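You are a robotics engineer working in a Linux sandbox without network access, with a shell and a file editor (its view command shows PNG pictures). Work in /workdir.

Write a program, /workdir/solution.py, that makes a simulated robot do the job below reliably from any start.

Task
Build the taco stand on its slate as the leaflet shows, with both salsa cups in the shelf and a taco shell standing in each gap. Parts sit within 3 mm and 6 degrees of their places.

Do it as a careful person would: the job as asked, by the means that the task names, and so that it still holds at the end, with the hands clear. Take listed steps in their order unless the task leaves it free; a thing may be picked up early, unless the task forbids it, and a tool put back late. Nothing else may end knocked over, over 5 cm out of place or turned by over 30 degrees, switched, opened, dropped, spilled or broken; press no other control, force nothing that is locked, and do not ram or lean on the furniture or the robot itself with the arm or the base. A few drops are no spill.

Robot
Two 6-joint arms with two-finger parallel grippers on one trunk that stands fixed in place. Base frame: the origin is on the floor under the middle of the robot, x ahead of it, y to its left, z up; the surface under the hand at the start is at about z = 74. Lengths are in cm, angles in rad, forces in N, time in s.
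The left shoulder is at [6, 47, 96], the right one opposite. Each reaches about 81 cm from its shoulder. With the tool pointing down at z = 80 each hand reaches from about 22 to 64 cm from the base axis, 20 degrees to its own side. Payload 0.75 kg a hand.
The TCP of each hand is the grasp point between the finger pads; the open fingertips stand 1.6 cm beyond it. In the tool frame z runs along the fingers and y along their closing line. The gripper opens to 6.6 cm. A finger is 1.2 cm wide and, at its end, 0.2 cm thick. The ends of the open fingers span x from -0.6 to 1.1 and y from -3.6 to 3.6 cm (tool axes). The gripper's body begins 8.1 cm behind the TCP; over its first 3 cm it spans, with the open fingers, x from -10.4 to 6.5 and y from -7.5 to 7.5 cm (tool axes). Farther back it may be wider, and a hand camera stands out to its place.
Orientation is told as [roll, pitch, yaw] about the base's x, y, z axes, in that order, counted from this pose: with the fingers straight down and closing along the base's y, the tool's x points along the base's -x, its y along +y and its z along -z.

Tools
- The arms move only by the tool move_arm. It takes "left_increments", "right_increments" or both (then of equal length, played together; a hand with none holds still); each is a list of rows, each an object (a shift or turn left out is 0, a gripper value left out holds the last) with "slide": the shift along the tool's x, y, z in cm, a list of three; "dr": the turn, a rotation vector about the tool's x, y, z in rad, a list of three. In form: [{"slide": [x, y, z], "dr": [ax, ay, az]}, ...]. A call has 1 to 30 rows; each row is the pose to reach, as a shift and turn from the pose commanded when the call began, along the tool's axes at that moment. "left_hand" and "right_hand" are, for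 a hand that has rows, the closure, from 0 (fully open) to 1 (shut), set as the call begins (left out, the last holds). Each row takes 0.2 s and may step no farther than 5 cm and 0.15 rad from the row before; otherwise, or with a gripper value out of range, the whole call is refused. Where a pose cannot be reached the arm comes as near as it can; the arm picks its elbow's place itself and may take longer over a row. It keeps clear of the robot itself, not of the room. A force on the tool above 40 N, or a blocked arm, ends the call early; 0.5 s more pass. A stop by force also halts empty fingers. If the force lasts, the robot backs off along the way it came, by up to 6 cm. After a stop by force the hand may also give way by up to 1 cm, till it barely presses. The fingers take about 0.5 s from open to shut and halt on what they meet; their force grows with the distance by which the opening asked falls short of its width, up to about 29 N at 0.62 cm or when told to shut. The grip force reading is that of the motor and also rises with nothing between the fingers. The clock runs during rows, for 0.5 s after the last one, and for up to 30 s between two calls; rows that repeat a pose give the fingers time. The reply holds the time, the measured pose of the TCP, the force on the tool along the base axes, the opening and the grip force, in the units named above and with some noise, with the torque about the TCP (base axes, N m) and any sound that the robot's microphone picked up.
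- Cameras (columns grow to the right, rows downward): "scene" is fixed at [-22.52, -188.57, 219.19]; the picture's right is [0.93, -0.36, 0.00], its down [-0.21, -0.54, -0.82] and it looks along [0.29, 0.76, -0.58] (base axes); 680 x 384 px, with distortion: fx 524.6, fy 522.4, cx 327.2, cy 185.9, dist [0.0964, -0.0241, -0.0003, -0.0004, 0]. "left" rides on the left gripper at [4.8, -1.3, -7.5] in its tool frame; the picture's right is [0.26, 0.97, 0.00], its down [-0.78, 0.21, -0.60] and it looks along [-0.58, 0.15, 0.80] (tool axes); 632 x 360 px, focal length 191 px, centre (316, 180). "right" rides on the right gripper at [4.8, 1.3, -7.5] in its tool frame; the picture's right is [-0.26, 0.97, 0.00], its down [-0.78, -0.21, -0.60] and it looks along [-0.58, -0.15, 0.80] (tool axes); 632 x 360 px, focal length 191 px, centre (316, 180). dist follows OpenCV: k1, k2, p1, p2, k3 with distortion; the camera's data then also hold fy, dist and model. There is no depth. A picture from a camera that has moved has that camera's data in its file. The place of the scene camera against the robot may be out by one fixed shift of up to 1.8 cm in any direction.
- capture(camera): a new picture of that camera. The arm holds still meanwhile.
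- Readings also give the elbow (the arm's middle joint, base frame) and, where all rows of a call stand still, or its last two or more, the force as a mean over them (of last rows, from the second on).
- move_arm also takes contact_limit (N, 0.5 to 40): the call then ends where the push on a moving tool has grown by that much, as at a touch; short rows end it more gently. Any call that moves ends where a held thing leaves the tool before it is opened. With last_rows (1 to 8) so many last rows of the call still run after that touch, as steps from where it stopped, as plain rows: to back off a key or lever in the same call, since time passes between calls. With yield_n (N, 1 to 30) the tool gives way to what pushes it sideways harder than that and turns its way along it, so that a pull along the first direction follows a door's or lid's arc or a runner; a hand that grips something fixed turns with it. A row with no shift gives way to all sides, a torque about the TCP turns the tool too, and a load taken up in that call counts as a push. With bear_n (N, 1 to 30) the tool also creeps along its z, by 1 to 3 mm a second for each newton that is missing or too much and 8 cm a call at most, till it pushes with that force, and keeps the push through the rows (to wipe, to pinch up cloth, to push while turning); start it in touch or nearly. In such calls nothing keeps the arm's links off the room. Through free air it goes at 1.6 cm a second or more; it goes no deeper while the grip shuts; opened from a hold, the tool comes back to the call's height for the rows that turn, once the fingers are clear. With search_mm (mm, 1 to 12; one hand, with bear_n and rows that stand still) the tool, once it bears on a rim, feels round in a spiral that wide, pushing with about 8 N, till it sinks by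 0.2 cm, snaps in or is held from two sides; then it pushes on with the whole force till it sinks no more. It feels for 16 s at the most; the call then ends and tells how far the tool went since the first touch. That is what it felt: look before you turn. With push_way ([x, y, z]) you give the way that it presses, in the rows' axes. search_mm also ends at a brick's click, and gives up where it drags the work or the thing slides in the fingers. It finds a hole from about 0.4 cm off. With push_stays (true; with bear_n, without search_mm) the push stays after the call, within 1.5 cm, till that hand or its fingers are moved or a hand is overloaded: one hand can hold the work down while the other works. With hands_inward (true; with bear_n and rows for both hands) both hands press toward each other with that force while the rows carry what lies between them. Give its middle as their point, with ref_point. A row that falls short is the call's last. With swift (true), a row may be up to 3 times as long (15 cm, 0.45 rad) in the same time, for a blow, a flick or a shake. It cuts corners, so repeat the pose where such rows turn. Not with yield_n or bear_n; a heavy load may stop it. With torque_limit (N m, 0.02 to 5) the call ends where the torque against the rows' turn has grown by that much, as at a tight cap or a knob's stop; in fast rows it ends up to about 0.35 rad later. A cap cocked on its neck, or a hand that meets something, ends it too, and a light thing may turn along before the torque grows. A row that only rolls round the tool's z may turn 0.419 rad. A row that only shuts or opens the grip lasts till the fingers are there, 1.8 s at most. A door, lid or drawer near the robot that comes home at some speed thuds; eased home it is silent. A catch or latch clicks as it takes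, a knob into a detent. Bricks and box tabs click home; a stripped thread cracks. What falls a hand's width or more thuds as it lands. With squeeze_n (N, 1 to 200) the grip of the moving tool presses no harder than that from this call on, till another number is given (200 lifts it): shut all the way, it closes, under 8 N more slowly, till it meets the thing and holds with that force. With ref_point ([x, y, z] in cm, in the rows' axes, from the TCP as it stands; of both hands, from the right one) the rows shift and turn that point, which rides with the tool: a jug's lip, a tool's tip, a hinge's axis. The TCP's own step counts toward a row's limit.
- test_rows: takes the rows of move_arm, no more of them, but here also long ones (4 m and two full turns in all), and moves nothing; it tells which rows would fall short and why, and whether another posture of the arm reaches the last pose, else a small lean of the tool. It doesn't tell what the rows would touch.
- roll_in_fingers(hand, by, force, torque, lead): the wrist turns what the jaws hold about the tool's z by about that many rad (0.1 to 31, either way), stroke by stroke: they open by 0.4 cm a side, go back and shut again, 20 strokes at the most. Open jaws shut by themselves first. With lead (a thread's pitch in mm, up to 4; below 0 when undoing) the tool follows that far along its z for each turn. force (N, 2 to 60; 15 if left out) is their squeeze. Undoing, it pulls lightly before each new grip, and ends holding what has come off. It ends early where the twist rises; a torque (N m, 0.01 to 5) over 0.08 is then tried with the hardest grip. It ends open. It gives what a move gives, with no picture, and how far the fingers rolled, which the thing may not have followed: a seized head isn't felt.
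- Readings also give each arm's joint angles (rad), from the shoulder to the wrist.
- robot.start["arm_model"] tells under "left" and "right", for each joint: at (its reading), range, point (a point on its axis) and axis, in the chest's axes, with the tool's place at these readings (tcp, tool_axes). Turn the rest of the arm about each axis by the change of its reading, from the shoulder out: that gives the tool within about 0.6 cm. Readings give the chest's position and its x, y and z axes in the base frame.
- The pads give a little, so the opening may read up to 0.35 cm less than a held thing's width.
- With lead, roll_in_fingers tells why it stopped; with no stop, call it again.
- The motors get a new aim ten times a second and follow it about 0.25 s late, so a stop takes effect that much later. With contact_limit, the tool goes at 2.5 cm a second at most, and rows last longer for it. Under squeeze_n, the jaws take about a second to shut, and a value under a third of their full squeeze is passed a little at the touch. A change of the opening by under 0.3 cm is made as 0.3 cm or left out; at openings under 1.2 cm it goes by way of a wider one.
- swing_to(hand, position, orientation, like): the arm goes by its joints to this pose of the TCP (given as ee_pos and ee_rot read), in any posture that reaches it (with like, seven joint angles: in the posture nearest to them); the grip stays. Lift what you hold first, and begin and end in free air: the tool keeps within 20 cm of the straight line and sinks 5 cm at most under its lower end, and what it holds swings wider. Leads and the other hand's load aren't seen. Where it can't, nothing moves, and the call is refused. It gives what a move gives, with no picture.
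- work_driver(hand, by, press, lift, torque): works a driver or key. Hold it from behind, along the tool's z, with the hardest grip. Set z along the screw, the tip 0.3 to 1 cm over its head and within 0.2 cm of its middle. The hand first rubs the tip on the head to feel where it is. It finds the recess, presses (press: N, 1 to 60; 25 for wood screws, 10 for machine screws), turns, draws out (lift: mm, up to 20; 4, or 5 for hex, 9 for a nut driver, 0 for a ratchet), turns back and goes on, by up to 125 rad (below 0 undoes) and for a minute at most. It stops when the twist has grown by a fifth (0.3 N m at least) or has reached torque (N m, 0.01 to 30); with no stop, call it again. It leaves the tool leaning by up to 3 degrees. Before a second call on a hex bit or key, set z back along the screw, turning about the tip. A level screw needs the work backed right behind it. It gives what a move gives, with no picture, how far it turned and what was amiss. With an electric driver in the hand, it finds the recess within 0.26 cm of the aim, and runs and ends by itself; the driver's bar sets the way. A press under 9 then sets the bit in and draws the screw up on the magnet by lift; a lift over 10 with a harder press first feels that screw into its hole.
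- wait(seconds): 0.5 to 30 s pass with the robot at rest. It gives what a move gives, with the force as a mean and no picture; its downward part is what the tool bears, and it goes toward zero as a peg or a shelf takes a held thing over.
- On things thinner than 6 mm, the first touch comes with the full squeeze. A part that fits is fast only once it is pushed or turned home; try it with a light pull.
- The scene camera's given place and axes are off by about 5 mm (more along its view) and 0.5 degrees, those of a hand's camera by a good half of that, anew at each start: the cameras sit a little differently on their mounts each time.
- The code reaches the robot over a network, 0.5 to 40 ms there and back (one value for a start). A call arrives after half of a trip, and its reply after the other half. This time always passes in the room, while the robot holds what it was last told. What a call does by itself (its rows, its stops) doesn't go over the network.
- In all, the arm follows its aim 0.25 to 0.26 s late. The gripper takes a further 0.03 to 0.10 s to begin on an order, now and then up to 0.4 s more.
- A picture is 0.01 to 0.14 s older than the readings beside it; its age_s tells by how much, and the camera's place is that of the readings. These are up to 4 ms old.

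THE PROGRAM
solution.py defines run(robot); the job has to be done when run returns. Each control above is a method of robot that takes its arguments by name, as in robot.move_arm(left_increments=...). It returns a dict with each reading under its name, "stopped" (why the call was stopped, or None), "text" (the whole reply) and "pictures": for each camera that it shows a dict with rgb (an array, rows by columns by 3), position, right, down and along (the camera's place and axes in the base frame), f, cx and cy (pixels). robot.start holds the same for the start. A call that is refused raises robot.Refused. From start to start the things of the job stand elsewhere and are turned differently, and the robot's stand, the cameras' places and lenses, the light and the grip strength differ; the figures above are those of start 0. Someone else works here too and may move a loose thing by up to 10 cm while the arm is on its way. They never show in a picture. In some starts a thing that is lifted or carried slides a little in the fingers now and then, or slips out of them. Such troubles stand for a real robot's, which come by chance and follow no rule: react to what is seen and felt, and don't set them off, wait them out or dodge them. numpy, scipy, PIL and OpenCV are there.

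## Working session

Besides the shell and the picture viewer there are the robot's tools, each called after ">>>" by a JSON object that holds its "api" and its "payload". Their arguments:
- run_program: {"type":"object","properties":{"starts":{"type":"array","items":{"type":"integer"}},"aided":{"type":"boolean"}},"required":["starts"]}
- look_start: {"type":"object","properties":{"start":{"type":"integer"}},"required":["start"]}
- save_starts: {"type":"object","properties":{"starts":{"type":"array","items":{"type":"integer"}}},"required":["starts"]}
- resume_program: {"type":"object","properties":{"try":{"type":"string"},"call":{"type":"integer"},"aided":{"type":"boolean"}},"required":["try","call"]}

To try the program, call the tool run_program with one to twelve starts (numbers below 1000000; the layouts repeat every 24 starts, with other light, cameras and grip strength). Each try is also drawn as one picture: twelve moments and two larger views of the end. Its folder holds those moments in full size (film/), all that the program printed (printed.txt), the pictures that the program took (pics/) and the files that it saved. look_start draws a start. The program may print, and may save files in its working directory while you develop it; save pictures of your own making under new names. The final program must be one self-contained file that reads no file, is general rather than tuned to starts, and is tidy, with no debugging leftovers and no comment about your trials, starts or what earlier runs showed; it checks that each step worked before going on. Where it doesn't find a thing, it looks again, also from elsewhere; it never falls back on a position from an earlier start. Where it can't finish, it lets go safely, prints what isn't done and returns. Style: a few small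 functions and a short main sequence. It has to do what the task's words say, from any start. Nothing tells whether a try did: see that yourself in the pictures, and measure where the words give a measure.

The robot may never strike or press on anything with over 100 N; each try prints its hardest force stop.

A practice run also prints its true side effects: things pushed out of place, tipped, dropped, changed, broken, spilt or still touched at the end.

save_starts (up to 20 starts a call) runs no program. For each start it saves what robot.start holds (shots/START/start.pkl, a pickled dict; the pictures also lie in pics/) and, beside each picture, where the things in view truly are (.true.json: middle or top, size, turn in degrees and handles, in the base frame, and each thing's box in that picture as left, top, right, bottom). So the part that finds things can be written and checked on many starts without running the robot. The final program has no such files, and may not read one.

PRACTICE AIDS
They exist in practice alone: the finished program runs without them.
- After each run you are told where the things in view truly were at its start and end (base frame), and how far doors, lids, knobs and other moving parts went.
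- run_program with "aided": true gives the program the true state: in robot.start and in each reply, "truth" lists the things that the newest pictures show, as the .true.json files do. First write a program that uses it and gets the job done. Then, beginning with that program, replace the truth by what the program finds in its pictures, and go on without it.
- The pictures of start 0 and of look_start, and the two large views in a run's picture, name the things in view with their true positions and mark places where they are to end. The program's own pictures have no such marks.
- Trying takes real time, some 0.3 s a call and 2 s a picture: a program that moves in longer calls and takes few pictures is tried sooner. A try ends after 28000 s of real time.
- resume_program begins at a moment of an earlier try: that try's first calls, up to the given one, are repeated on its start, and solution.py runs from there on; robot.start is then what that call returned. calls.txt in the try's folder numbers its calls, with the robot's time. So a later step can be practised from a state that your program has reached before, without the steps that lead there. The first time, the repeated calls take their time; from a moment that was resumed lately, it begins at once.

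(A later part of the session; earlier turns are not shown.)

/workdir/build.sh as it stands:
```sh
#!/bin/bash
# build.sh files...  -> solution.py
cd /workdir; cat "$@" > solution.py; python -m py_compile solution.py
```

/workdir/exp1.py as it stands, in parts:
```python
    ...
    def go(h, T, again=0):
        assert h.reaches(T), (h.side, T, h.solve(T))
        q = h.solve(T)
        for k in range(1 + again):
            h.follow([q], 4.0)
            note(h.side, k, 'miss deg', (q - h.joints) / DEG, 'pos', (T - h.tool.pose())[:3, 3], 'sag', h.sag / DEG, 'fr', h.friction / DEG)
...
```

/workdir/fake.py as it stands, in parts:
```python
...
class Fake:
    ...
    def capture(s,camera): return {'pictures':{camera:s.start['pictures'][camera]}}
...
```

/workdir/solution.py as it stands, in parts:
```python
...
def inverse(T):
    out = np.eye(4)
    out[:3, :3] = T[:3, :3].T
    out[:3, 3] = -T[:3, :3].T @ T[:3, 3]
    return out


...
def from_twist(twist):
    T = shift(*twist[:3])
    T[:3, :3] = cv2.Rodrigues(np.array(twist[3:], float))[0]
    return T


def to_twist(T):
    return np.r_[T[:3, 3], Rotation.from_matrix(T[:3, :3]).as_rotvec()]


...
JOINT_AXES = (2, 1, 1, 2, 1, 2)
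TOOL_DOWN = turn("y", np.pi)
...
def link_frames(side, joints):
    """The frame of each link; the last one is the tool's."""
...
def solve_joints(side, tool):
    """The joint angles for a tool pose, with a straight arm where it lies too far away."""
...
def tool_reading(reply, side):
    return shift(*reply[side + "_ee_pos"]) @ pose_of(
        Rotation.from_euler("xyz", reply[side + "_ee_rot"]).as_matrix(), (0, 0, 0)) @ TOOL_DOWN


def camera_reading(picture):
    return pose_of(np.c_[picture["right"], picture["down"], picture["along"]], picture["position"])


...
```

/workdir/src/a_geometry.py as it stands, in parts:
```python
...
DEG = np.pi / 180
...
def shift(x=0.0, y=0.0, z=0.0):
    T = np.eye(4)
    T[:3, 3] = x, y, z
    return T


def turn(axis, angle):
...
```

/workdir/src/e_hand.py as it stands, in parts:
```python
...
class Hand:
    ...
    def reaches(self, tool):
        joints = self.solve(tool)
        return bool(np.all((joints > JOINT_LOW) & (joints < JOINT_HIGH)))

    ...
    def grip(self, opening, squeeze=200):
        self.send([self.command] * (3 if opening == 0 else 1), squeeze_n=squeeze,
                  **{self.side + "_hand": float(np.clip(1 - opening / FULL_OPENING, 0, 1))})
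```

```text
[12 12s] left 2 miss deg [-0.12  0.11 -0.32  0.35  0.15 -0.51] pos [ 0.09 -0.04  0.12] sag [-0.03 -0.97 -0.48  0.37  0.02  0.16] fr [0.23 1.07 0.42 0.17 0.25 0.25]
[14 14s] left 0 miss deg [ 0.1  -0.61  0.82 -0.15 -0.51 -0.03] pos [-0.05  0.12  0.14] sag [ 0.03 -1.33  0.01  0.27 -0.28  0.14] fr [0.22 0.98 0.3  0.2  0.18 0.26]
[15 15s] left 1 miss deg [-0.13 -0.38  0.3   0.14 -0.04  0.18] pos [-0.12  0.01  0.2 ] sag [-0.05 -1.56  0.19  0.36 -0.31  0.14] fr [0.2  1.04 0.34 0.17 0.18 0.26]
[16 16s] left 2 miss deg [ 0.01  0.03 -0.32 -0.37  0.48 -0.26] pos [-0.11 -0.03  0.1 ] sag [-0.04 -1.54  0.    0.14 -0.31 -0.02] fr [0.2  1.03 0.3  0.12 0.18 0.22]
[18 19s] left 0 miss deg [-0.13  1.25  0.32  0.41 -0.03 -0.41] pos [ 0.05  0.04 -0.83] sag [-0.12 -0.94  0.19  0.38 -0.33 -0.26] fr [0.18 0.88 0.34 0.12 0.19 0.16]
[19 21s] right 0 miss deg [ 0.02 -1.14  0.98 -0.03 -0.78 -0.06] pos [-0.09 -0.04  0.46] sag [ 0.12 -1.05  0.42 -0.1  -0.28  0.11] fr [0.15 0.8  0.26 0.31 0.1  0.27]
[21 23s] right 0 miss deg [-0.07 -0.81  0.1  -0.15  0.02 -0.17] pos [ 0.02 -0.15  0.71] sag [ 0.08 -1.54  0.49 -0.19 -0.27  0.01] fr [0.14 0.92 0.28 0.34 0.1  0.25]
[23 25s] right 0 miss deg [ 0.29  0.27 -0.56 -0.29  0.21  0.6 ] pos [0.09 0.24 0.11] sag [ 0.25 -1.38  0.15 -0.36 -0.14  0.37] fr [0.09 0.88 0.19 0.38 0.1  0.16]
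[25 27s] right 0 miss deg [-0.01 -0.16  0.04 -0.47  0.08  0.15] pos [-0.07 -0.14  0.1 ] sag [ 0.25 -1.48  0.17 -0.64 -0.09  0.46] fr [0.09 0.9  0.2  0.31 0.1  0.13]
[27 29s] right 0 miss deg [-0.15  0.32 -0.09  0.4   0.48 -0.45] pos [-0.11  0.02 -0.19] sag [ 0.16 -1.29  0.12 -0.4   0.2   0.19] fr [0.07 0.85 0.19 0.25 0.17 0.12]
[29 30s] right 0 miss deg [-0.2   0.22 -0.13 -0.13  0.29 -0.12] pos [-0.02 -0.16 -0.05] sag [ 0.04 -1.16  0.04 -0.48  0.37  0.12] fr [0.1  0.82 0.18 0.23 0.22 0.14]
[31 32s] right 0 miss deg [ 0.47  0.96 -0.16 -0.1  -0.18  0.82] pos [ 0.13  0.31 -0.38] sag [ 0.32 -0.58 -0.06 -0.54  0.26  0.61] fr [0.17 0.68 0.18 0.24 0.24 0.26]
calls 32 wall 54 cpu 0 sim 32

start 32: the program ran to its end; ended at 32 s after 31 calls; force stops 0; side effects: none; picture: runs/007_start32/film.png
truly, at the start (base frame, cm): slate base middle [45.0, 6.1, 74.8], turned -100.0 degrees; slotted rail middle [23.6, 0.3, 76.7], turned -98.0 degrees; slotted rail middle [27.8, -0.3, 76.7], turned -98.0 degrees; green divider middle [45.3, 43.7, 78.0], turned -11.0 degrees; green divider middle [44.6, 39.9, 78.0], turned -11.0 degrees; green divider middle [43.9, 36.2, 78.0], turned -11.0 degrees; green divider middle [43.1, 32.5, 78.0], turned -11.0 degrees; green divider middle [42.4, 28.8, 78.0], turned -11.0 degrees; red cup shelf middle [25.5, 35.2, 75.6], turned 3.0 degrees; salsa cup middle [30.6, -36.4, 76.5], turned 80.0 degrees; salsa cup middle [26.6, -22.2, 76.5], turned 30.0 degrees; taco shell middle [48.6, -16.4, 77.1], turned 96.0 degrees; taco shell middle [39.3, -23.1, 77.1], turned -98.0 degrees; taco shell middle [49.1, -31.9, 77.1], turned -78.0 degrees; taco shell middle [48.0, -41.7, 77.1], turned 75.0 degrees; divider rack middle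 [43.9, 36.2, 74.8], turned -101.0 degrees
truly, at the end (base frame, cm): slate base middle [45.0, 6.1, 74.8], turned -100.0 degrees; slotted rail middle [23.6, 0.3, 76.7], turned -98.0 degrees; slotted rail middle [27.8, -0.3, 76.7], turned -98.0 degrees; green divider middle [45.3, 43.7, 78.0], turned -11.0 degrees; green divider middle [44.6, 39.9, 78.0], turned -11.0 degrees; green divider middle [43.9, 36.2, 78.0], turned -11.0 degrees; green divider middle [43.1, 32.5, 78.0], turned -11.0 degrees; green divider middle [42.4, 28.8, 78.0], turned -11.0 degrees; red cup shelf middle [25.5, 35.2, 75.6], turned 3.0 degrees; salsa cup middle [30.6, -36.4, 76.5], turned 80.0 degrees; salsa cup middle [26.6, -22.2, 76.5], turned 30.0 degrees; taco shell middle [48.6, -16.4, 77.1], turned 96.0 degrees; taco shell middle [39.3, -23.1, 77.1], turned -98.0 degrees; taco shell middle [49.1, -31.9, 77.1], turned -78.0 degrees; taco shell middle [48.0, -41.7, 77.1], turned 75.0 degrees; divider rack middle [43.9, 36.2, 74.8], turned -101.0 degrees
26 0.34 0.35]
[8 9s] left 2 miss deg [-0.25  0.23 -0.27  0.18 -0.01 -0.53] pos [ 0.04 -0.19 -0.04] sag [-0.01 -1.01 -0.15  0.06  0.02  0.03] fr [0.15 0.89 0.45 0.28 0.34 0.27]
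[10 10s] left 0 miss deg [-0.2   0.19 -0.4   0.02  0.05 -0.23] pos [ 0.08 -0.22  0.09] sag [-0.13 -0.9  -0.39  0.07  0.05 -0.1 ] fr [0.12 0.86 0.39 0.29 0.33 0.23]
[11 12s] left 1 miss deg [ 0.07  0.2  -0.05 -0.3   0.22  0.23] pos [-0.05  0.   -0.18] sag [-0.09 -0.78 -0.42  0.07  0.05  0.03] fr [0.11 0.89 0.4  0.29 0.33 0.2 ]
[12 12s] left 2 miss deg [ 0.05 -0.07  0.04  0.16 -0.14  0.02] pos [0.06 0.07 0.06] sag [-0.06 -0.82 -0.42  0.17 -0.04  0.05] fr [0.12 0.88 0.4  0.26 0.31 0.2 ]
[14 15s] left 0 miss deg [-0.21 -0.8   1.12  0.11 -0.45 -0.21] pos [-0.28  0.05  0.17] sag [-0.18 -1.3   0.18  0.23 -0.31 -0.08] fr [0.15 0.76 0.25 0.25 0.25 0.23]
[15 16s] left 1 miss deg [ 0.13 -0.72  0.92 -0.27 -0.23  0.21] pos [-0.14  0.21  0.17] sag [-0.1  -1.73  0.73  0.07 -0.45  0.04] fr [0.13 0.87 0.39 0.2  0.28 0.2 ]
[16 16s] left 2 miss deg [ 0.15 -0.29 -0.17 -0.09  0.07 -0.11] pos [0.1  0.07 0.38] sag [-0.01 -1.9   0.63  0.02 -0.4  -0.03] fr [0.15 0.91 0.36 0.22 0.27 0.19]
[18 19s] left 0 miss deg [-0.07  2.38 -1.26 -0.14  0.55 -0.28] pos [ 0.51 -0.33 -0.52] sag [-0.05 -1.3   0.03 -0.06 -0.08 -0.19] fr [0.14 0.76 0.21 0.2  0.19 0.15]
[19 21s] right 0 miss deg [-0.08 -1.03  1.73 -0.33 -1.22 -0.61] pos [-0.05 -0.24 -0.02] sag [ 0.12 -1.09  0.51 -0.25 -0.53 -0.09] fr [0.12 0.77 0.28 0.26 0.1  0.32]
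[21 23s] right 0 miss deg [ 0.08 -0.87 -0.09 -0.    0.01  0.02] pos [-0.06  0.05  0.87] sag [ 0.17 -1.61  0.46 -0.25 -0.52 -0.07] fr [0.13 0.9  0.26 0.26 0.1  0.33]
[23 25s] right 0 miss deg [-0.4   0.2  -0.32  0.21  0.36  0.1 ] pos [ 0.14 -0.28 -0.03] sag [-0.07 -1.49  0.26 -0.12 -0.31 -0.02] fr [0.19 0.87 0.22 0.23 0.1  0.31]
[25 28s] right 0 miss deg [-0.08  0.61 -1.15 -0.47  0.64  0.2 ] pos [ 0.28 -0.25  0.12] sag [-0.12 -1.12 -0.34 -0.41  0.07  0.1 ] fr [0.2  0.78 0.18 0.16 0.1  0.28]
[27 29s] right 0 miss deg [ 0.32 -0.28  0.66  0.24 -0.09  0.01] pos [-0.3   0.29 -0.15] sag [ 0.07 -1.29  0.06 -0.26  0.02  0.11] fr [0.25 0.82 0.28 0.13 0.1  0.28]
[29 30s] right 0 miss deg [ 0.4   0.5  -0.85 -0.14  0.68  0.51] pos [0.19 0.18 0.13] sag [ 0.31 -0.99 -0.45 -0.35  0.42  0.42] fr [0.19 0.75 0.18 0.12 0.2  0.21]
[31 32s] right 0 miss deg [-0.47  0.56  0.38  0.01 -0.37 -0.82] pos [ 0.11 -0.21 -0.49] sag [ 0.03 -0.66 -0.22 -0.34  0.2  -0.08] fr [0.12 0.66 0.24 0.12 0.26 0.12]
calls 32 wall 39 cpu 0 sim 32

start 33: the program ran to its end; ended at 32 s after 31 calls; force stops 0; side effects: none; picture: runs/007_start33/film.png
truly, at the start (base frame, cm): slate base middle [55.1, -4.6, 74.8], turned -95.0 degrees; slotted rail middle [33.7, -0.7, 76.7], turned -68.0 degrees; slotted rail middle [37.6, 0.9, 76.7], turned -68.0 degrees; green divider middle [54.6, 36.5, 78.0], turned 28.0 degrees; green divider middle [56.4, 33.2, 78.0], turned 28.0 degrees; green divider middle [58.2, 29.8, 78.0], turned 28.0 degrees; green divider middle [60.0, 26.5, 78.0], turned 28.0 degrees; green divider middle [61.8, 23.1, 78.0], turned 28.0 degrees; red cup shelf middle [41.9, 28.5, 75.6], turned 18.0 degrees; salsa cup middle [30.5, -29.4, 76.5], turned -156.0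 degrees; salsa cup middle [52.5, -43.1, 76.5], turned -91.0 degrees; taco shell middle [46.0, -27.0, 77.1], turned -96.0 degrees; taco shell middle [57.5, -33.9, 77.1], turned -85.0 degrees; taco shell middle [40.7, -44.0, 77.1], turned 33.0 degrees; taco shell middle [63.8, -48.0, 77.1], turned 9.0 degrees; rail rack middle [35.6, 0.1, 74.8], turned 22.0 degrees
truly, at the end (base frame, cm): slate base middle [55.1, -4.6, 74.8], turned -95.0 degrees; slotted rail middle [33.7, -0.7, 76.7], turned -68.0 degrees; slotted rail middle [37.6, 0.9, 76.7], turned -68.0 degrees; green divider middle [54.6, 36.5, 78.0], turned 28.0 degrees; green divider middle [56.4, 33.2, 78.0], turned 28.0 degrees; green divider middle [58.2, 29.8, 78.0], turned 28.0 degrees; green divider middle [60.0, 26.5, 78.0], turned 28.0 degrees; green divider middle [61.8, 23.1, 78.0], turned 28.0 degrees; red cup shelf middle [41.9, 28.5, 75.6], turned 18.0 degrees; salsa cup middle [30.5, -29.4, 76.5], turned -156.0 degrees; salsa cup middle [52.5, -43.1, 76.5], turned -91.0 degrees; taco shell middle [46.0, -27.0, 77.1], turned -96.0 degrees; taco shell middle [57.5, -33.9, 77.1], turned -85.0 degrees; taco shell middle [40.7, -44.0, 77.1], turned 33.0 degrees; taco shell middle [63.8, -48.0, 77.1], turned 9.0 degrees; shelf rest middle [41.9, 28.5, 74.6], turned -72.0 degrees
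6 0.26]
[8 9s] left 2 miss deg [-0.02  0.32 -0.51 -0.02  0.09 -0.03] pos [ 0.15 -0.12  0.02] sag [-0.01 -0.79 -0.74  0.15  0.35  0.21] fr [0.13 0.93 0.31 0.26 0.17 0.26]
[10 10s] left 0 miss deg [-0.15 -0.65  1.04  0.26 -0.65 -0.52] pos [-0.25  0.05 -0.01] sag [-0.1  -1.18 -0.14  0.31 -0.04 -0.1 ] fr [0.11 1.02 0.46 0.3  0.27 0.19]
[11 11s] left 1 miss deg [ 0.14 -0.22  0.53 -0.35 -0.44  0.06] pos [-0.09  0.04 -0.11] sag [-0.02 -1.31  0.17  0.1  -0.31 -0.06] fr [0.09 1.06 0.54 0.24 0.33 0.18]
[12 12s] left 2 miss deg [ 0.15 -0.01  0.02 -0.01 -0.08  0.14] pos [0.06 0.11 0.01] sag [ 0.08 -1.32  0.18  0.09 -0.36  0.02] fr [0.11 1.06 0.55 0.25 0.35 0.2 ]
[14 14s] left 0 miss deg [-0.03  0.22 -0.49  0.27  0.26  0.12] pos [ 0.1  -0.01  0.07] sag [ 0.06 -1.18 -0.11  0.25 -0.2   0.09] fr [0.11 1.09 0.62 0.21 0.39 0.18]
[15 15s] left 1 miss deg [-0.    0.02 -0.06 -0.21  0.08 -0.13] pos [-0.06 -0.04 -0.  ] sag [ 0.06 -1.17 -0.15  0.13 -0.16  0.01] fr [0.11 1.1  0.63 0.17 0.4  0.16]
[16 16s] left 2 miss deg [ 0.01 -0.03  0.24  0.12 -0.31  0.12] pos [ 0.05  0.02 -0.08] sag [ 0.06 -1.17 -0.15  0.2  -0.34  0.08] fr [0.11 1.1  0.63 0.16 0.35 0.14]
[18 19s] left 0 miss deg [ 0.02  1.17 -0.71 -0.18  0.95  0.03] pos [ 0.08 -0.07 -0.27] sag [ 0.07 -0.57 -0.57  0.1   0.23  0.1 ] fr [0.11 0.95 0.52 0.13 0.21 0.15]
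[19 21s] right 0 miss deg [-0.35 -0.86  0.56  0.11 -0.17 -0.59] pos [ 0.06 -0.28  0.47] sag [-0.1  -0.87  0.16  0.05 -0.14 -0.09] fr [0.09 0.78 0.32 0.32 0.24 0.32]
[21 23s] right 0 miss deg [ 0.15 -0.84  0.07 -0.06 -0.05 -0.03] pos [-0.12  0.06  0.75] sag [-0.01 -1.37  0.2   0.02 -0.17 -0.11] fr [0.11 0.9  0.33 0.33 0.24 0.32]
[23 25s] right 0 miss deg [ 0.11 -0.62  0.73  0.13 -0.3   0.54] pos [-0.27  0.02  0.12] sag [ 0.05 -1.75  0.64  0.09 -0.35  0.22] fr [0.1  0.99 0.44 0.31 0.29 0.24]
[25 27s] right 0 miss deg [-0.04  0.6  -0.72 -0.75  0.13  0.03] pos [ 0.26 -0.3  -0.08] sag [ 0.03 -1.39  0.21 -0.36 -0.27  0.23] fr [0.1  0.91 0.34 0.2  0.27 0.23]
[27 29s] right 0 miss deg [ 0.23  0.28 -0.31  0.02  0.49 -0.08] pos [-0.03  0.17 -0.05] sag [ 0.17 -1.22  0.03 -0.34  0.02  0.19] fr [0.14 0.86 0.29 0.19 0.34 0.22]
[29 30s] right 0 miss deg [-0.08  0.39 -0.31 -0.07  0.2   0.27] pos [ 0.1  -0.07 -0.08] sag [ 0.12 -0.98 -0.16 -0.39  0.14  0.35] fr [0.15 0.8  0.24 0.18 0.37 0.18]
[31 32s] right 0 miss deg [-0.38  0.46  0.2   0.17  0.03 -0.57] pos [ 0.01 -0.16 -0.37] sag [-0.11 -0.71 -0.04 -0.28  0.16  0.01] fr [0.09 0.74 0.27 0.16 0.37 0.12]
calls 32 wall 55 cpu 0 sim 32

start 34: the program ran to its end; ended at 33 s after 31 calls; force stops 0; side effects: none; picture: runs/007_start34/film.png
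truly, at the start (base frame, cm): slate base middle [47.0, 4.0, 74.8], turned -87.0 degrees; slotted rail middle [27.0, 2.5, 76.7], turned -104.0 degrees; slotted rail middle [31.1, 1.5, 76.7], turned -104.0 degrees; green divider middle [47.7, 45.3, 78.0], turned 9.0 degrees; green divider middle [48.3, 41.5, 78.0], turned 9.0 degrees; green divider middle [48.8, 37.8, 78.0], turned 9.0 degrees; green divider middle [49.4, 34.0, 78.0], turned 9.0 degrees; green divider middle [50.0, 30.3, 78.0], turned 9.0 degrees; red cup shelf middle [37.2, 30.9, 75.6], turned 5.0 degrees; salsa cup middle [38.8, -38.7, 76.5], turned -51.0 degrees; salsa cup middle [36.2, -29.2, 76.5], turned 109.0 degrees; taco shell middle [40.0, -17.4, 77.1], turned -102.0 degrees; taco shell middle [55.6, -23.6, 77.1], turned -95.0 degrees; taco shell middle [47.0, -29.9, 77.1], turned -90.0 degrees; taco shell middle [61.2, -35.0, 77.1], turned -46.0 degrees; shelf rest middle [37.2, 30.9, 74.6], turned -85.0 degrees
truly, at the end (base frame, cm): slate base middle [47.0, 4.0, 74.8], turned -87.0 degrees; slotted rail middle [27.0, 2.5, 76.7], turned -104.0 degrees; slotted rail middle [31.1, 1.5, 76.7], turned -104.0 degrees; green divider middle [47.7, 45.3, 78.0], turned 9.0 degrees; green divider middle [48.3, 41.5, 78.0], turned 9.0 degrees; green divider middle [48.8, 37.8, 78.0], turned 9.0 degrees; green divider middle [49.4, 34.0, 78.0], turned 9.0 degrees; green divider middle [50.0, 30.3, 78.0], turned 9.0 degrees; red cup shelf middle [37.2, 30.9, 75.6], turned 5.0 degrees; salsa cup middle [38.8, -38.7, 76.5], turned -51.0 degrees; salsa cup middle [36.2, -29.2, 76.5], turned 109.0 degrees; taco shell middle [40.0, -17.4, 77.1], turned -102.0 degrees; taco shell middle [55.6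, -23.6, 77.1], turned -95.0 degrees; taco shell middle [47.0, -29.9, 77.1], turned -90.0 degrees; taco shell middle [61.2, -35.0, 77.1], turned -46.0 degrees; divider rack middle [48.8, 37.8, 74.8], turned -81.0 degrees
 0.13 0.28 0.27]
[8 9s] left 2 miss deg [-0.19 -0.02  0.07  0.1   0.01 -0.1 ] pos [-0.09 -0.08 -0.02] sag [-0.07 -1.22  0.17  0.1  -0.14 -0.03] fr [0.14 1.01 0.44 0.12 0.28 0.26]
[10 10s] left 0 miss deg [ 0.26  0.26 -0.38  0.2   0.25  0.32] pos [ 0.2   0.23 -0.  ] sag [ 0.09 -1.06 -0.06  0.22  0.02  0.16] fr [0.18 0.97 0.38 0.15 0.24 0.31]
[11 11s] left 1 miss deg [-0.03  0.05  0.39 -0.03 -0.6  -0.23] pos [ 0.02 -0.06 -0.22] sag [ 0.07 -1.03  0.17  0.21 -0.35  0.02] fr [0.18 0.98 0.32 0.15 0.15 0.27]
[12 12s] left 2 miss deg [-0.05  0.02 -0.17 -0.09  0.17  0.26] pos [-0.02 -0.06  0.07] sag [ 0.07 -1.03  0.07  0.21 -0.24  0.18] fr [0.18 0.98 0.3  0.15 0.12 0.23]
[14 15s] left 0 miss deg [ 0.19 -0.13 -0.06 -0.11  0.02  0.14] pos [0.11 0.1  0.16] sag [ 0.19 -1.1   0.04  0.14 -0.23  0.26] fr [0.15 0.96 0.31 0.16 0.13 0.21]
[15 16s] left 1 miss deg [ 0.06 -0.09  0.21 -0.15 -0.05  0.19] pos [-0.04  0.04 -0.04] sag [ 0.22 -1.16  0.16  0.05 -0.23  0.37] fr [0.16 0.97 0.28 0.18 0.13 0.24]
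[16 16s] left 2 miss deg [-0.13 -0.09  0.03  0.44  0.02 -0.7 ] pos [0.   0.02 0.09] sag [ 0.22 -1.21  0.18  0.32 -0.23 -0.04] fr [0.16 0.99 0.28 0.12 0.13 0.13]
[18 19s] left 0 miss deg [-0.86  0.83 -0.37  0.23  0.69 -0.77] pos [-0.11 -0.35 -0.26] sag [-0.29 -0.71 -0.04  0.46  0.18 -0.5 ] fr [0.07 0.86 0.23 0.16 0.1  0.12]
[19 21s] right 0 miss deg [ 0.07 -0.76  0.08  0.04  0.03  0.37] pos [-0.09  0.02  0.61] sag [ 0.   -0.82 -0.4  -0.17  0.37  0.26] fr [0.19 0.79 0.33 0.35 0.17 0.23]
[21 23s] right 0 miss deg [ 0.26 -0.74  0.23 -0.08 -0.52 -0.15] pos [-0.1   0.21  0.6 ] sag [ 0.16 -1.26 -0.27 -0.22  0.06  0.17] fr [0.23 0.9  0.36 0.37 0.24 0.21]
[23 25s] right 0 miss deg [-0.14  0.26 -0.32 -0.    0.16  0.01] pos [ 0.14 -0.08 -0.05] sag [ 0.07 -1.11 -0.46 -0.22  0.16  0.18] fr [0.25 0.86 0.31 0.37 0.22 0.21]
[25 28s] right 0 miss deg [-0.08  0.1  -0.22 -0.7   0.13  0.11] pos [ 0.02 -0.28  0.03] sag [ 0.03 -1.05 -0.59 -0.64  0.24  0.24] fr [0.26 0.85 0.28 0.26 0.2  0.19]
[27 29s] right 0 miss deg [-0.21  0.09  0.51  0.31 -0.41 -0.33] pos [-0.08 -0.05 -0.33] sag [-0.1  -1.   -0.29 -0.45 -0.01  0.05] fr [0.23 0.83 0.36 0.22 0.14 0.15]
[29 31s] right 0 miss deg [-0.02  0.45 -0.05 -0.17 -0.01 -0.25] pos [ 0.04 -0.07 -0.24] sag [-0.11 -0.73 -0.31 -0.56 -0.01 -0.1 ] fr [0.23 0.77 0.35 0.19 0.14 0.18]
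[31 33s] right 0 miss deg [0.43 0.4  0.03 0.03 0.   0.57] pos [-0.06  0.23 -0.23] sag [ 0.15 -0.49 -0.3  -0.54 -0.01  0.24] fr [0.3  0.71 0.35 0.19 0.14 0.27]
calls 32 wall 38 cpu 0 sim 33

start 35: the program ran to its end; ended at 33 s after 31 calls; force stops 0; side effects: none; picture: runs/007_start35/film.png
truly, at the start (base frame, cm): slate base middle [52.5, 1.0, 74.8], turned -90.0 degrees; slotted rail middle [30.1, -1.3, 76.7], turned -97.0 degrees; slotted rail middle [34.3, -1.8, 76.7], turned -97.0 degrees; green divider middle [52.5, 36.8, 78.0], turned 5.0 degrees; green divider middle [52.8, 33.0, 78.0], turned 5.0 degrees; green divider middle [53.1, 29.2, 78.0], turned 5.0 degrees; green divider middle [53.5, 25.4, 78.0], turned 5.0 degrees; green divider middle [53.8, 21.6, 78.0], turned 5.0 degrees; red cup shelf middle [38.2, 24.0, 75.6], turned 6.0 degrees; salsa cup middle [45.9, -46.5, 76.5], turned -31.0 degrees; salsa cup middle [45.2, -34.0, 76.5], turned 7.0 degrees; taco shell middle [44.1, -22.5, 77.1], turned -96.0 degrees; taco shell middle [63.0, -28.1, 77.1], turned -93.0 degrees; taco shell middle [34.6, -34.6, 77.1], turned 10.0 degrees; taco shell middle [56.2, -48.8, 77.1], turned -162.0 degrees; rail rack middle [32.2, -1.6, 74.8], turned -7.0 degrees
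truly, at the end (base frame, cm): slate base middle [52.5, 1.0, 74.8], turned -90.0 degrees; slotted rail middle [30.1, -1.3, 76.7], turned -97.0 degrees; slotted rail middle [34.3, -1.8, 76.7], turned -97.0 degrees; green divider middle [52.5, 36.8, 78.0], turned 5.0 degrees; green divider middle [52.8, 33.0, 78.0], turned 5.0 degrees; green divider middle [53.1, 29.2, 78.0], turned 5.0 degrees; green divider middle [53.5, 25.4, 78.0], turned 5.0 degrees; green divider middle [53.8, 21.6, 78.0], turned 5.0 degrees; red cup shelf middle [38.2, 24.0, 75.6], turned 6.0 degrees; salsa cup middle [45.9, -46.5, 76.5], turned -31.0 degrees; salsa cup middle [45.2, -34.0, 76.5], turned 7.0 degrees; taco shell middle [44.1, -22.5, 77.1], turned -96.0 degrees; taco shell middle [63.0, -28.1, 77.1], turned -93.0 degrees; taco shell middle [34.6, -34.6, 77.1], turned 10.0 degrees; taco shell middle [56.2, -48.8, 77.1], turned -162.0 degrees; shelf rest middle [38.2, 24.0, 74.6], turned -84.0 degrees
9 0.19 0.12]
[8 10s] left 2 miss deg [ 0.01 -0.06  0.08 -0.1  -0.03  0.24] pos [-0.04 -0.01  0.01] sag [-0.01 -1.11  0.26  0.14 -0.11  0.11] fr [0.08 1.03 0.37 0.2  0.19 0.12]
[10 11s] left 0 miss deg [ 0.1  -0.23 -0.23  0.13 -0.14 -0.44] pos [0.16 0.06 0.36] sag [ 0.05 -1.24  0.13  0.22 -0.2  -0.15] fr [0.1  1.06 0.33 0.22 0.22 0.12]
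[11 12s] left 1 miss deg [-0.1  -0.06 -0.03 -0.02  0.33 -0.15] pos [-0.12 -0.03  0.04] sag [-0.   -1.28  0.11  0.2  -0.   -0.25] fr [0.08 1.07 0.34 0.22 0.17 0.14]
[12 13s] left 2 miss deg [-0.08  0.24 -0.01 -0.04 -0.1   0.14] pos [ 0.02 -0.1  -0.19] sag [-0.05 -1.14  0.11  0.2  -0.06 -0.17] fr [0.09 1.04 0.34 0.22 0.15 0.12]
[14 15s] left 0 miss deg [ 0.09  0.21 -0.32  0.07  0.03  0.31] pos [ 0.15  0.01 -0.02] sag [ 0.   -1.01 -0.08  0.24 -0.04  0.02] fr [0.08 1.07 0.39 0.2  0.16 0.12]
[15 16s] left 1 miss deg [ 0.07 -0.14  0.22  0.03 -0.05  0.2 ] pos [0.01 0.1  0.  ] sag [ 0.04 -1.09  0.05  0.26 -0.04  0.14] fr [0.09 1.05 0.35 0.21 0.16 0.15]
[16 17s] left 2 miss deg [ 0.02 -0.09  0.27 -0.12 -0.58  0.07] pos [ 0.05 -0.09 -0.04] sag [ 0.06 -1.15  0.21  0.26 -0.04  0.18] fr [0.09 1.06 0.39 0.21 0.16 0.16]
[18 20s] left 0 miss deg [-0.06  1.16 -0.68 -0.01  0.22 -0.28] pos [ 0.29 -0.18 -0.21] sag [ 0.02 -0.55 -0.19  0.26  0.09  0.01] fr [0.08 0.91 0.29 0.21 0.12 0.12]
[19 22s] right 0 miss deg [-0.24 -0.35 -0.41 -0.04  0.59  0.1 ] pos [ 0.1  -0.2   0.52] sag [-0.06 -0.46 -0.43 -0.12  0.35  0.21] fr [0.11 0.85 0.47 0.32 0.34 0.25]
[21 24s] right 0 miss deg [ 0.23 -1.33  0.57  0.07 -0.29  0.15] pos [-0.28  0.07  0.93] sag [ 0.08 -1.06 -0.09 -0.08  0.18  0.3 ] fr [0.15 1.   0.55 0.31 0.38 0.27]
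[23 25s] right 0 miss deg [-0.16 -0.59  0.43  0.04 -0.31 -0.24] pos [-0.05 -0.16  0.29] sag [-0.02 -1.42  0.17 -0.05 -0.01  0.16] fr [0.17 1.09 0.62 0.3  0.43 0.31]
[25 28s] right 0 miss deg [ 0.11  0.65 -1.17 -0.53  0.47 -0.03] pos [ 0.36 -0.1   0.13] sag [ 0.05 -1.03 -0.43 -0.37  0.27  0.14] fr [0.15 0.99 0.47 0.22 0.36 0.31]
[27 29s] right 0 miss deg [ 0.08  0.05  0.45  0.24 -0.97 -0.07] pos [ 0.13  0.15 -0.26] sag [ 0.1  -1.   -0.16 -0.23 -0.31  0.1 ] fr [0.16 0.99 0.53 0.19 0.21 0.3 ]
[29 31s] right 0 miss deg [-0.24 -0.26  0.75 -0.3  -0.14 -0.24] pos [-0.31 -0.25 -0.17] sag [-0.05 -1.15  0.29 -0.41 -0.39 -0.05] fr [0.2  1.03 0.65 0.14 0.19 0.34]
[31 33s] right 0 miss deg [ 0.23  1.06 -1.09  0.2   0.78  0.03] pos [0.21 0.29 0.03] sag [ 0.09 -0.55 -0.31 -0.29  0.07 -0.03] fr [0.24 0.88 0.5  0.12 0.1  0.34]
calls 32 wall 39 cpu 0 sim 33
```

```bash
cd /workdir && cat > logs.py <<'E'
import pickle,cv2,numpy as np,glob
def unpack(r):
    r=dict(r)
    if r.get('pictures'): r['pictures']={k:{**p,'rgb':cv2.imdecode(p['rgb'],1)} for k,p in r['pictures'].items()}
    return r
def load(d): return pickle.load(open(d+'/log.pkl','rb'))
def up(p): return cv2.rotate(cv2.cvtColor(p['rgb'],cv2.COLOR_RGB2BGR),cv2.ROTATE_180)
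E
cat > lag.py <<'E'
from solution import *
from logs import *
np.set_printoptions(precision=2,suppress=True,linewidth=200)
D=[]
def torque(side,q):
    F=np.array(link_frames(side,q)); P=F[:,:3,3]; A=F[range(6),:3,JOINT_AXES]
    ms=[(1,(P[1]+P[2])/2,.8),(2,(P[2]+P[3])/2,.75),(5,P[3]+F[5,:3,:3]@[-.6,0,8],.85)]
    return np.array([sum(m*9.81*np.cross(c-P[j],[0,0,-1])@A[j]/100 for k,c,m in ms if k>=j) for j in range(6)])
for d in sorted(glob.glob('runs/007_*')):
    L=load(d); st=L[0][2]
    for side in('left','right'):
        q=solve_joints(side,tool_reading(st,side)); c=q.copy(); c[1]=np.pi-c[2]-c[4]; T=link_frames(side,c)[-1]
        print(d[-2:],side,st[side+'_ee_rot'],np.degrees(to_twist(T@TOOL_DOWN)[3:]),end=' ')
        ms=[]
        for n,kw,r in L[1:]:
            if n=='move_arm':
                last=r
                rows=kw.get(side+'_increments')
                if rows:
                    T=T@from_twist(np.r_[rows[-1]['slide'],rows[-1]['dr']]); c=solve_joints(side,T); q2=solve_joints(side,tool_reading(r,side))
                    D.append((int(d[-2:])*2+(side=='left'),*(c-q2),*(q2-q),*torque(side,q2),*q2)); q=q2
            elif side in r['pictures']: ms.append(to_twist(inverse(tool_reading(last,side))@camera_reading(r['pictures'][side])))
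        m0=to_twist(inverse(tool_reading(st,side))@camera_reading(st['pictures'][side]))
        print(np.mean(ms,0)[:3]-m0[:3],np.std(ms,0)[:3],np.degrees(np.std(ms,0)[3:]))
D=np.array(D)
for j in range(6):
    lag=np.degrees(D[:,1+j]); dq=np.degrees(D[:,7+j]); g=D[:,13+j]; m=abs(dq)>1
    X=np.c_[np.ones(m.sum()),np.sign(dq[m]),g[m],np.sign(dq[m])*abs(g[m])]; w=np.linalg.lstsq(X,lag[m],rcond=None)[0]; r=lag[m]-X@w
    ids=D[m,0]; per=np.array([r[ids==i].mean() for i in ids])
    print(j,m.sum(),w,'rms',r.std(),'within arm',(r-per).std(),'g range',g.min(),g.max())
    # periodic part
    best=[]
    for f in np.arange(2,400,.25):
        s=0
        for i in set(ids):
            k=ids==i; s+=abs(((r-per)[k]*np.exp(1j*f*D[m,19+j][k])).sum())**2/k.sum()
        best.append((s/len(set(ids))/(r-per).var(),f))
    print('   ',np.array(sorted(best)[-3:]).ravel())
E
python lag.py
```

```text
Traceback (most recent call last):
  File "/workdir/lag.py", line 10, in <module>
    L=load(d); st=L[0][2]
  File "/workdir/logs.py", line 6, in load
    def load(d): return pickle.load(open(d+'/log.pkl','rb'))
                                    ~~~~^^^^^^^^^^^^^^^^^^^
FileNotFoundError: [Errno 2] No such file or directory: 'runs/007_start24/log.pkl'
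```

```bash
cd /workdir && ls -la runs/007_start24 runs/007_start24/* runs/006_start22 | head -70; tail -3 runs/007_start24/printed.txt; head -5 runs/007_start24/calls.txt | cut -c1-300; df -h . | tail -1
```

```text
-rw-r--r-- 1 agent agent     561 Jan  1  1970 runs/007_start24/calls.txt
-rw-r--r-- 1 agent agent 1250324 Jan  1  1970 runs/007_start24/film.png
-rw-r--r-- 1 agent agent    3453 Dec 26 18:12 runs/007_start24/printed.txt
-rw-r--r-- 1 agent agent   25471 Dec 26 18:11 runs/007_start24/solution.py

runs/006_start22:
total 9184
drwxr-xr-x  4 agent agent    4096 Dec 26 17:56 .
drwxr-xr-x 20 agent agent    4096 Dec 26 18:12 ..
-rw-r--r--  1 agent agent     845 Jan  1  1970 calls.txt
drwxr-xr-x  2 agent agent    4096 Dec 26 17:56 film
-rw-r--r--  1 agent agent 1159751 Jan  1  1970 film.png
-rw-r--r--  1 agent agent 8204928 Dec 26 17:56 log.pkl
drwxr-xr-x  2 agent agent    4096 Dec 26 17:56 pics
-rw-r--r--  1 agent agent     979 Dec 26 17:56 printed.txt
-rw-r--r--  1 agent agent    4297 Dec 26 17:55 solution.py

runs/007_start24:
total 1276
drwxr-xr-x  4 agent agent    4096 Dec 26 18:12 .
drwxr-xr-x 20 agent agent    4096 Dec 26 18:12 ..
-rw-r--r--  1 agent agent     561 Jan  1  1970 calls.txt
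drwxr-xr-x  2 agent agent    4096 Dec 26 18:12 film
-rw-r--r--  1 agent agent 1250324 Jan  1  1970 film.png
drwxr-xr-x  2 agent agent    4096 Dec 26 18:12 pics
-rw-r--r--  1 agent agent    3453 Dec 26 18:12 printed.txt
-rw-r--r--  1 agent agent   25471 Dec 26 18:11 solution.py

runs/007_start24/film:
total 2820
drwxr-xr-x 2 agent agent   4096 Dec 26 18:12 .
drwxr-xr-x 4 agent agent   4096 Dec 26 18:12 ..
-rw-r--r-- 1 agent agent 253808 Jan  1  1970 00_0s.png
-rw-r--r-- 1 agent agent 235965 Jan  1  1970 01_6s.png
-rw-r--r-- 1 agent agent 235965 Jan  1  1970 02_6s.png
-rw-r--r-- 1 agent agent 235690 Jan  1  1970 03_11s.png
-rw-r--r-- 1 agent agent 235690 Jan  1  1970 04_11s.png
-rw-r--r-- 1 agent agent 236929 Jan  1  1970 05_19s.png
-rw-r--r-- 1 agent agent 236929 Jan  1  1970 06_19s.png
-rw-r--r-- 1 agent agent 230506 Jan  1  1970 07_25s.png
-rw-r--r-- 1 agent agent 230506 Jan  1  1970 08_25s.png
-rw-r--r-- 1 agent agent 234435 Jan  1  1970 09_30s.png
-rw-r--r-- 1 agent agent 234435 Jan  1  1970 10_30s.png
-rw-r--r-- 1 agent agent 254148 Jan  1  1970 11_32s.png

runs/007_start24/pics:
total 4480
drwxr-xr-x 2 agent agent   4096 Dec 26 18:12 .
drwxr-xr-x 4 agent agent   4096 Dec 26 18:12 ..
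-rw-r--r-- 1 agent agent    194 Jan  1  1970 000_left.json
-rw-r--r-- 1 agent agent 350399 Jan  1  1970 000_left.png
-rw-r--r-- 1 agent agent    197 Jan  1  1970 000_right.json
-rw-r--r-- 1 agent agent 361023 Jan  1  1970 000_right.png
-rw-r--r-- 1 agent agent    275 Jan  1  1970 000_scene.json
-rw-r--r-- 1 agent agent 317562 Jan  1  1970 000_scene.png
-rw-r--r-- 1 agent agent    192 Jan  1  1970 006_left.json
-rw-r--r-- 1 agent agent 336987 Jan  1  1970 006_left.png
-rw-r--r-- 1 agent agent    191 Jan  1  1970 010_left.json
-rw-r--r-- 1 agent agent 337570 Jan  1  1970 010_left.png
-rw-r--r-- 1 agent agent    194 Jan  1  1970 015_left.json
-rw-r--r-- 1 agent agent 334509 Jan  1  1970 015_left.png
-rw-r--r-- 1 agent agent    193 Jan  1  1970 019_left.json
-rw-r--r-- 1 agent agent 343828 Jan  1  1970 019_left.png
-rw-r--r-- 1 agent agent    190 Jan  1  1970 023_right.json
-rw-r--r-- 1 agent agent 357852 Jan  1  1970 023_right.png
-rw-r--r-- 1 agent agent    198 Jan  1  1970 025_right.json
-rw-r--r-- 1 agent agent 360802 Jan  1  1970 025_right.png
-rw-r--r-- 1 agent agent    195 Jan  1  1970 028_right.json
-rw-r--r-- 1 agent agent 350219 Jan  1  1970 028_right.png
-rw-r--r-- 1 agent agent    196 Jan  1  1970 030_right.json
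[29 30s] right 0 miss deg [ 0.29  0.41 -0.29  0.03  0.11  0.14] pos [ 0.11  0.18 -0.11] sag [ 0.2  -0.98 -0.02 -0.41 -0.17  0.13] fr [0.14 1.04 0.61 0.18 0.3  0.12]
[31 32s] right 0 miss deg [-0.12  0.76  0.06  0.1   0.03  0.23] pos [ 0.05 -0.01 -0.44] sag [ 0.13 -0.53  0.02 -0.35 -0.16  0.27] fr [0.12 0.92 0.62 0.16 0.3  0.15]
calls 32 wall 51 cpu 0 sim 32
1 1.9 s move_arm
2 3.7 s move_arm
3 4.6 s move_arm
4 5.5 s move_arm
5 5.5 s capture
/dev/vda        252G  1.7G   80G   3% /
```

```bash
cd /workdir && cat > devlog.py <<'E'


# ================= development wrapper (not part of the final program)
import pickle, time, traceback
class Recorder:
    def __init__(s, robot):
        s.robot, s.Refused, s.log, s.t0, s.notes = robot, robot.Refused, [], time.time(), []
        s.start = s.last = robot.start; s.truth = robot.start.get('truth'); s.log.append(('start', {}, s.pack(robot.start))); s.now = 0
    def pack(s, r):
        r = dict(r)
        if r.get('pictures'):
            r['pictures'] = {k: {**p, 'rgb': None} for k, p in r['pictures'].items()}
        return r
    def __getattr__(s, name):
        def call(**kw):
            r = getattr(s.robot, name)(**kw); s.log.append((name, kw, s.pack(r)))
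            if r.get('truth'): s.truth = r['truth']
            s.now = r.get('time_s', s.now); s.last = r
            return r
        return call
REC = None
OFFLINE = False
def note(*a):
    line = ('[%d %.0fs] ' % (len(REC.log) - 1, REC.now) if REC else '') + ' '.join(map(str, a))
    if REC: REC.notes.append(line)
    if OFFLINE or not REC: print(line)
_run = run
def run(robot):
    global REC
    np.set_printoptions(precision=2, suppress=True, linewidth=200)
    REC = Recorder(robot)
    try: _run(REC)
    except Exception: print(traceback.format_exc()[-600:]); note(traceback.format_exc())
    print('calls', len(REC.log), 'wall %.0f sim %.0f' % (time.time() - REC.t0, REC.now))
    if not OFFLINE:
        with open('log.pkl', 'wb') as f: pickle.dump(REC.log, f)
        with open('notes.txt', 'w') as f: f.write('\n'.join(REC.notes) + '\n')
E
sed -i 's/^if __name__.*/if __name__=="__main__": S.OFFLINE=True; S.run(Fake())/' fake.py
cat > logs.py <<'E'
import pickle,cv2,numpy as np,glob,re
def load(d,pics=True):
    L=pickle.load(open(d+'/log.pkl','rb'))
    if pics:
        files={k:sorted(glob.glob(f'{d}/pics/*_{k}.png'),key=lambda f:int(f.split('/')[-1].split('_')[0])) for k in('left','right','scene')}
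        for n,kw,r in L:
            for k,p in (r.get('pictures') or {}).items(): p['file']=files[k].pop(0) if files[k] else None
    return L
def pic(p): return {**p,'rgb':cv2.imread(p['file'])[:,:,::-1].copy()}
def up(p): return cv2.rotate(cv2.imread(p['file']),cv2.ROTATE_180)
E
cat >> exp1.py <<'E'
    def tool(p, az, tilt, roll=0): return shift(*p) @ turn('z', az * DEG) @ turn('y', -tilt * DEG) @ turn('z', roll * DEG) @ TOOL_DOWN
    go(R, tool((42, -20, 92), 80, 75))
    for k, (az, tilt, roll) in enumerate([(0, 0, 0), (0, 60, 0), (-90, 0, 0), (-90, 60, 0), (0, 0, 45), (60, 10, 0)]):
        T = tool((42, 6, 88 if tilt < 30 else 92), az, tilt, roll)
        if L.reaches(T):
            go(L, T); robot.capture(camera='right')
            if k in (0, 2): L.grip(1.0); robot.capture(camera='right'); L.grip(6.6)
        else: note('no reach', k)
E
./build.sh src/a_geometry.py src/b_models.py src/c_world.py src/e_hand.py exp1.py devlog.py; python fake.py | cut -c1-100 | tail -12
```

```text
[25 26s] right 0 miss deg [-0.12  0.21 -0.03  0.22  0.04 -0.2 ] pos [ 0.01 -0.04 -0.16] sag [-0.07  
[27 27s] right 0 miss deg [-0.23 -0.02 -0.01  0.18 -0.23 -0.36] pos [ 0.09 -0.1   0.02] sag [-0.21  
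[29 29s] right 0 miss deg [ 0.11  0.01 -0.   -0.26 -0.07  0.15] pos [ 0.03 -0.03 -0.01] sag [-0.15  
[31 31s] right 0 miss deg [-0.05 -0.1  -0.    0.02  0.15 -0.08] pos [-0.05 -0.05  0.04] sag [-0.18  
[32 36s] right 0 miss deg [ 0.24 -1.09 -0.   -0.29  0.28  0.41] pos [-0.16  0.2   0.81] sag [-0.03 -
[33 38s] left 0 miss deg [-0.1  -0.62  0.26  0.47 -0.11 -0.08] pos [0.06 0.04 0.46] sag [ 0.15 -0.85
[38 43s] left 0 miss deg [-0.06  0.56 -0.26  0.14  0.24 -0.08] pos [ 0.03 -0.05 -0.31] sag [ 0.12 -0
[40 48s] left 0 miss deg [-0.22 -0.58  0.26  0.13 -0.19 -0.3 ] pos [-0.1  -0.14  0.42] sag [-0.02 -0
[45 52s] left 0 miss deg [-0.03  0.61 -0.26 -0.1   0.3  -0.07] pos [-0.04 -0.1  -0.35] sag [-0.04 -0
[47 58s] left 0 miss deg [ 0.13 -0.6   0.26 -0.16 -0.26  0.21] pos [0.09 0.   0.44] sag [ 0.04 -0.86
[49 59s] left 0 miss deg [ 0.03 -0.24  0.1  -0.01 -0.1   0.06] pos [ 0.04 -0.    0.18] sag [ 0.06 -1
calls 51 wall 0 sim 59
```

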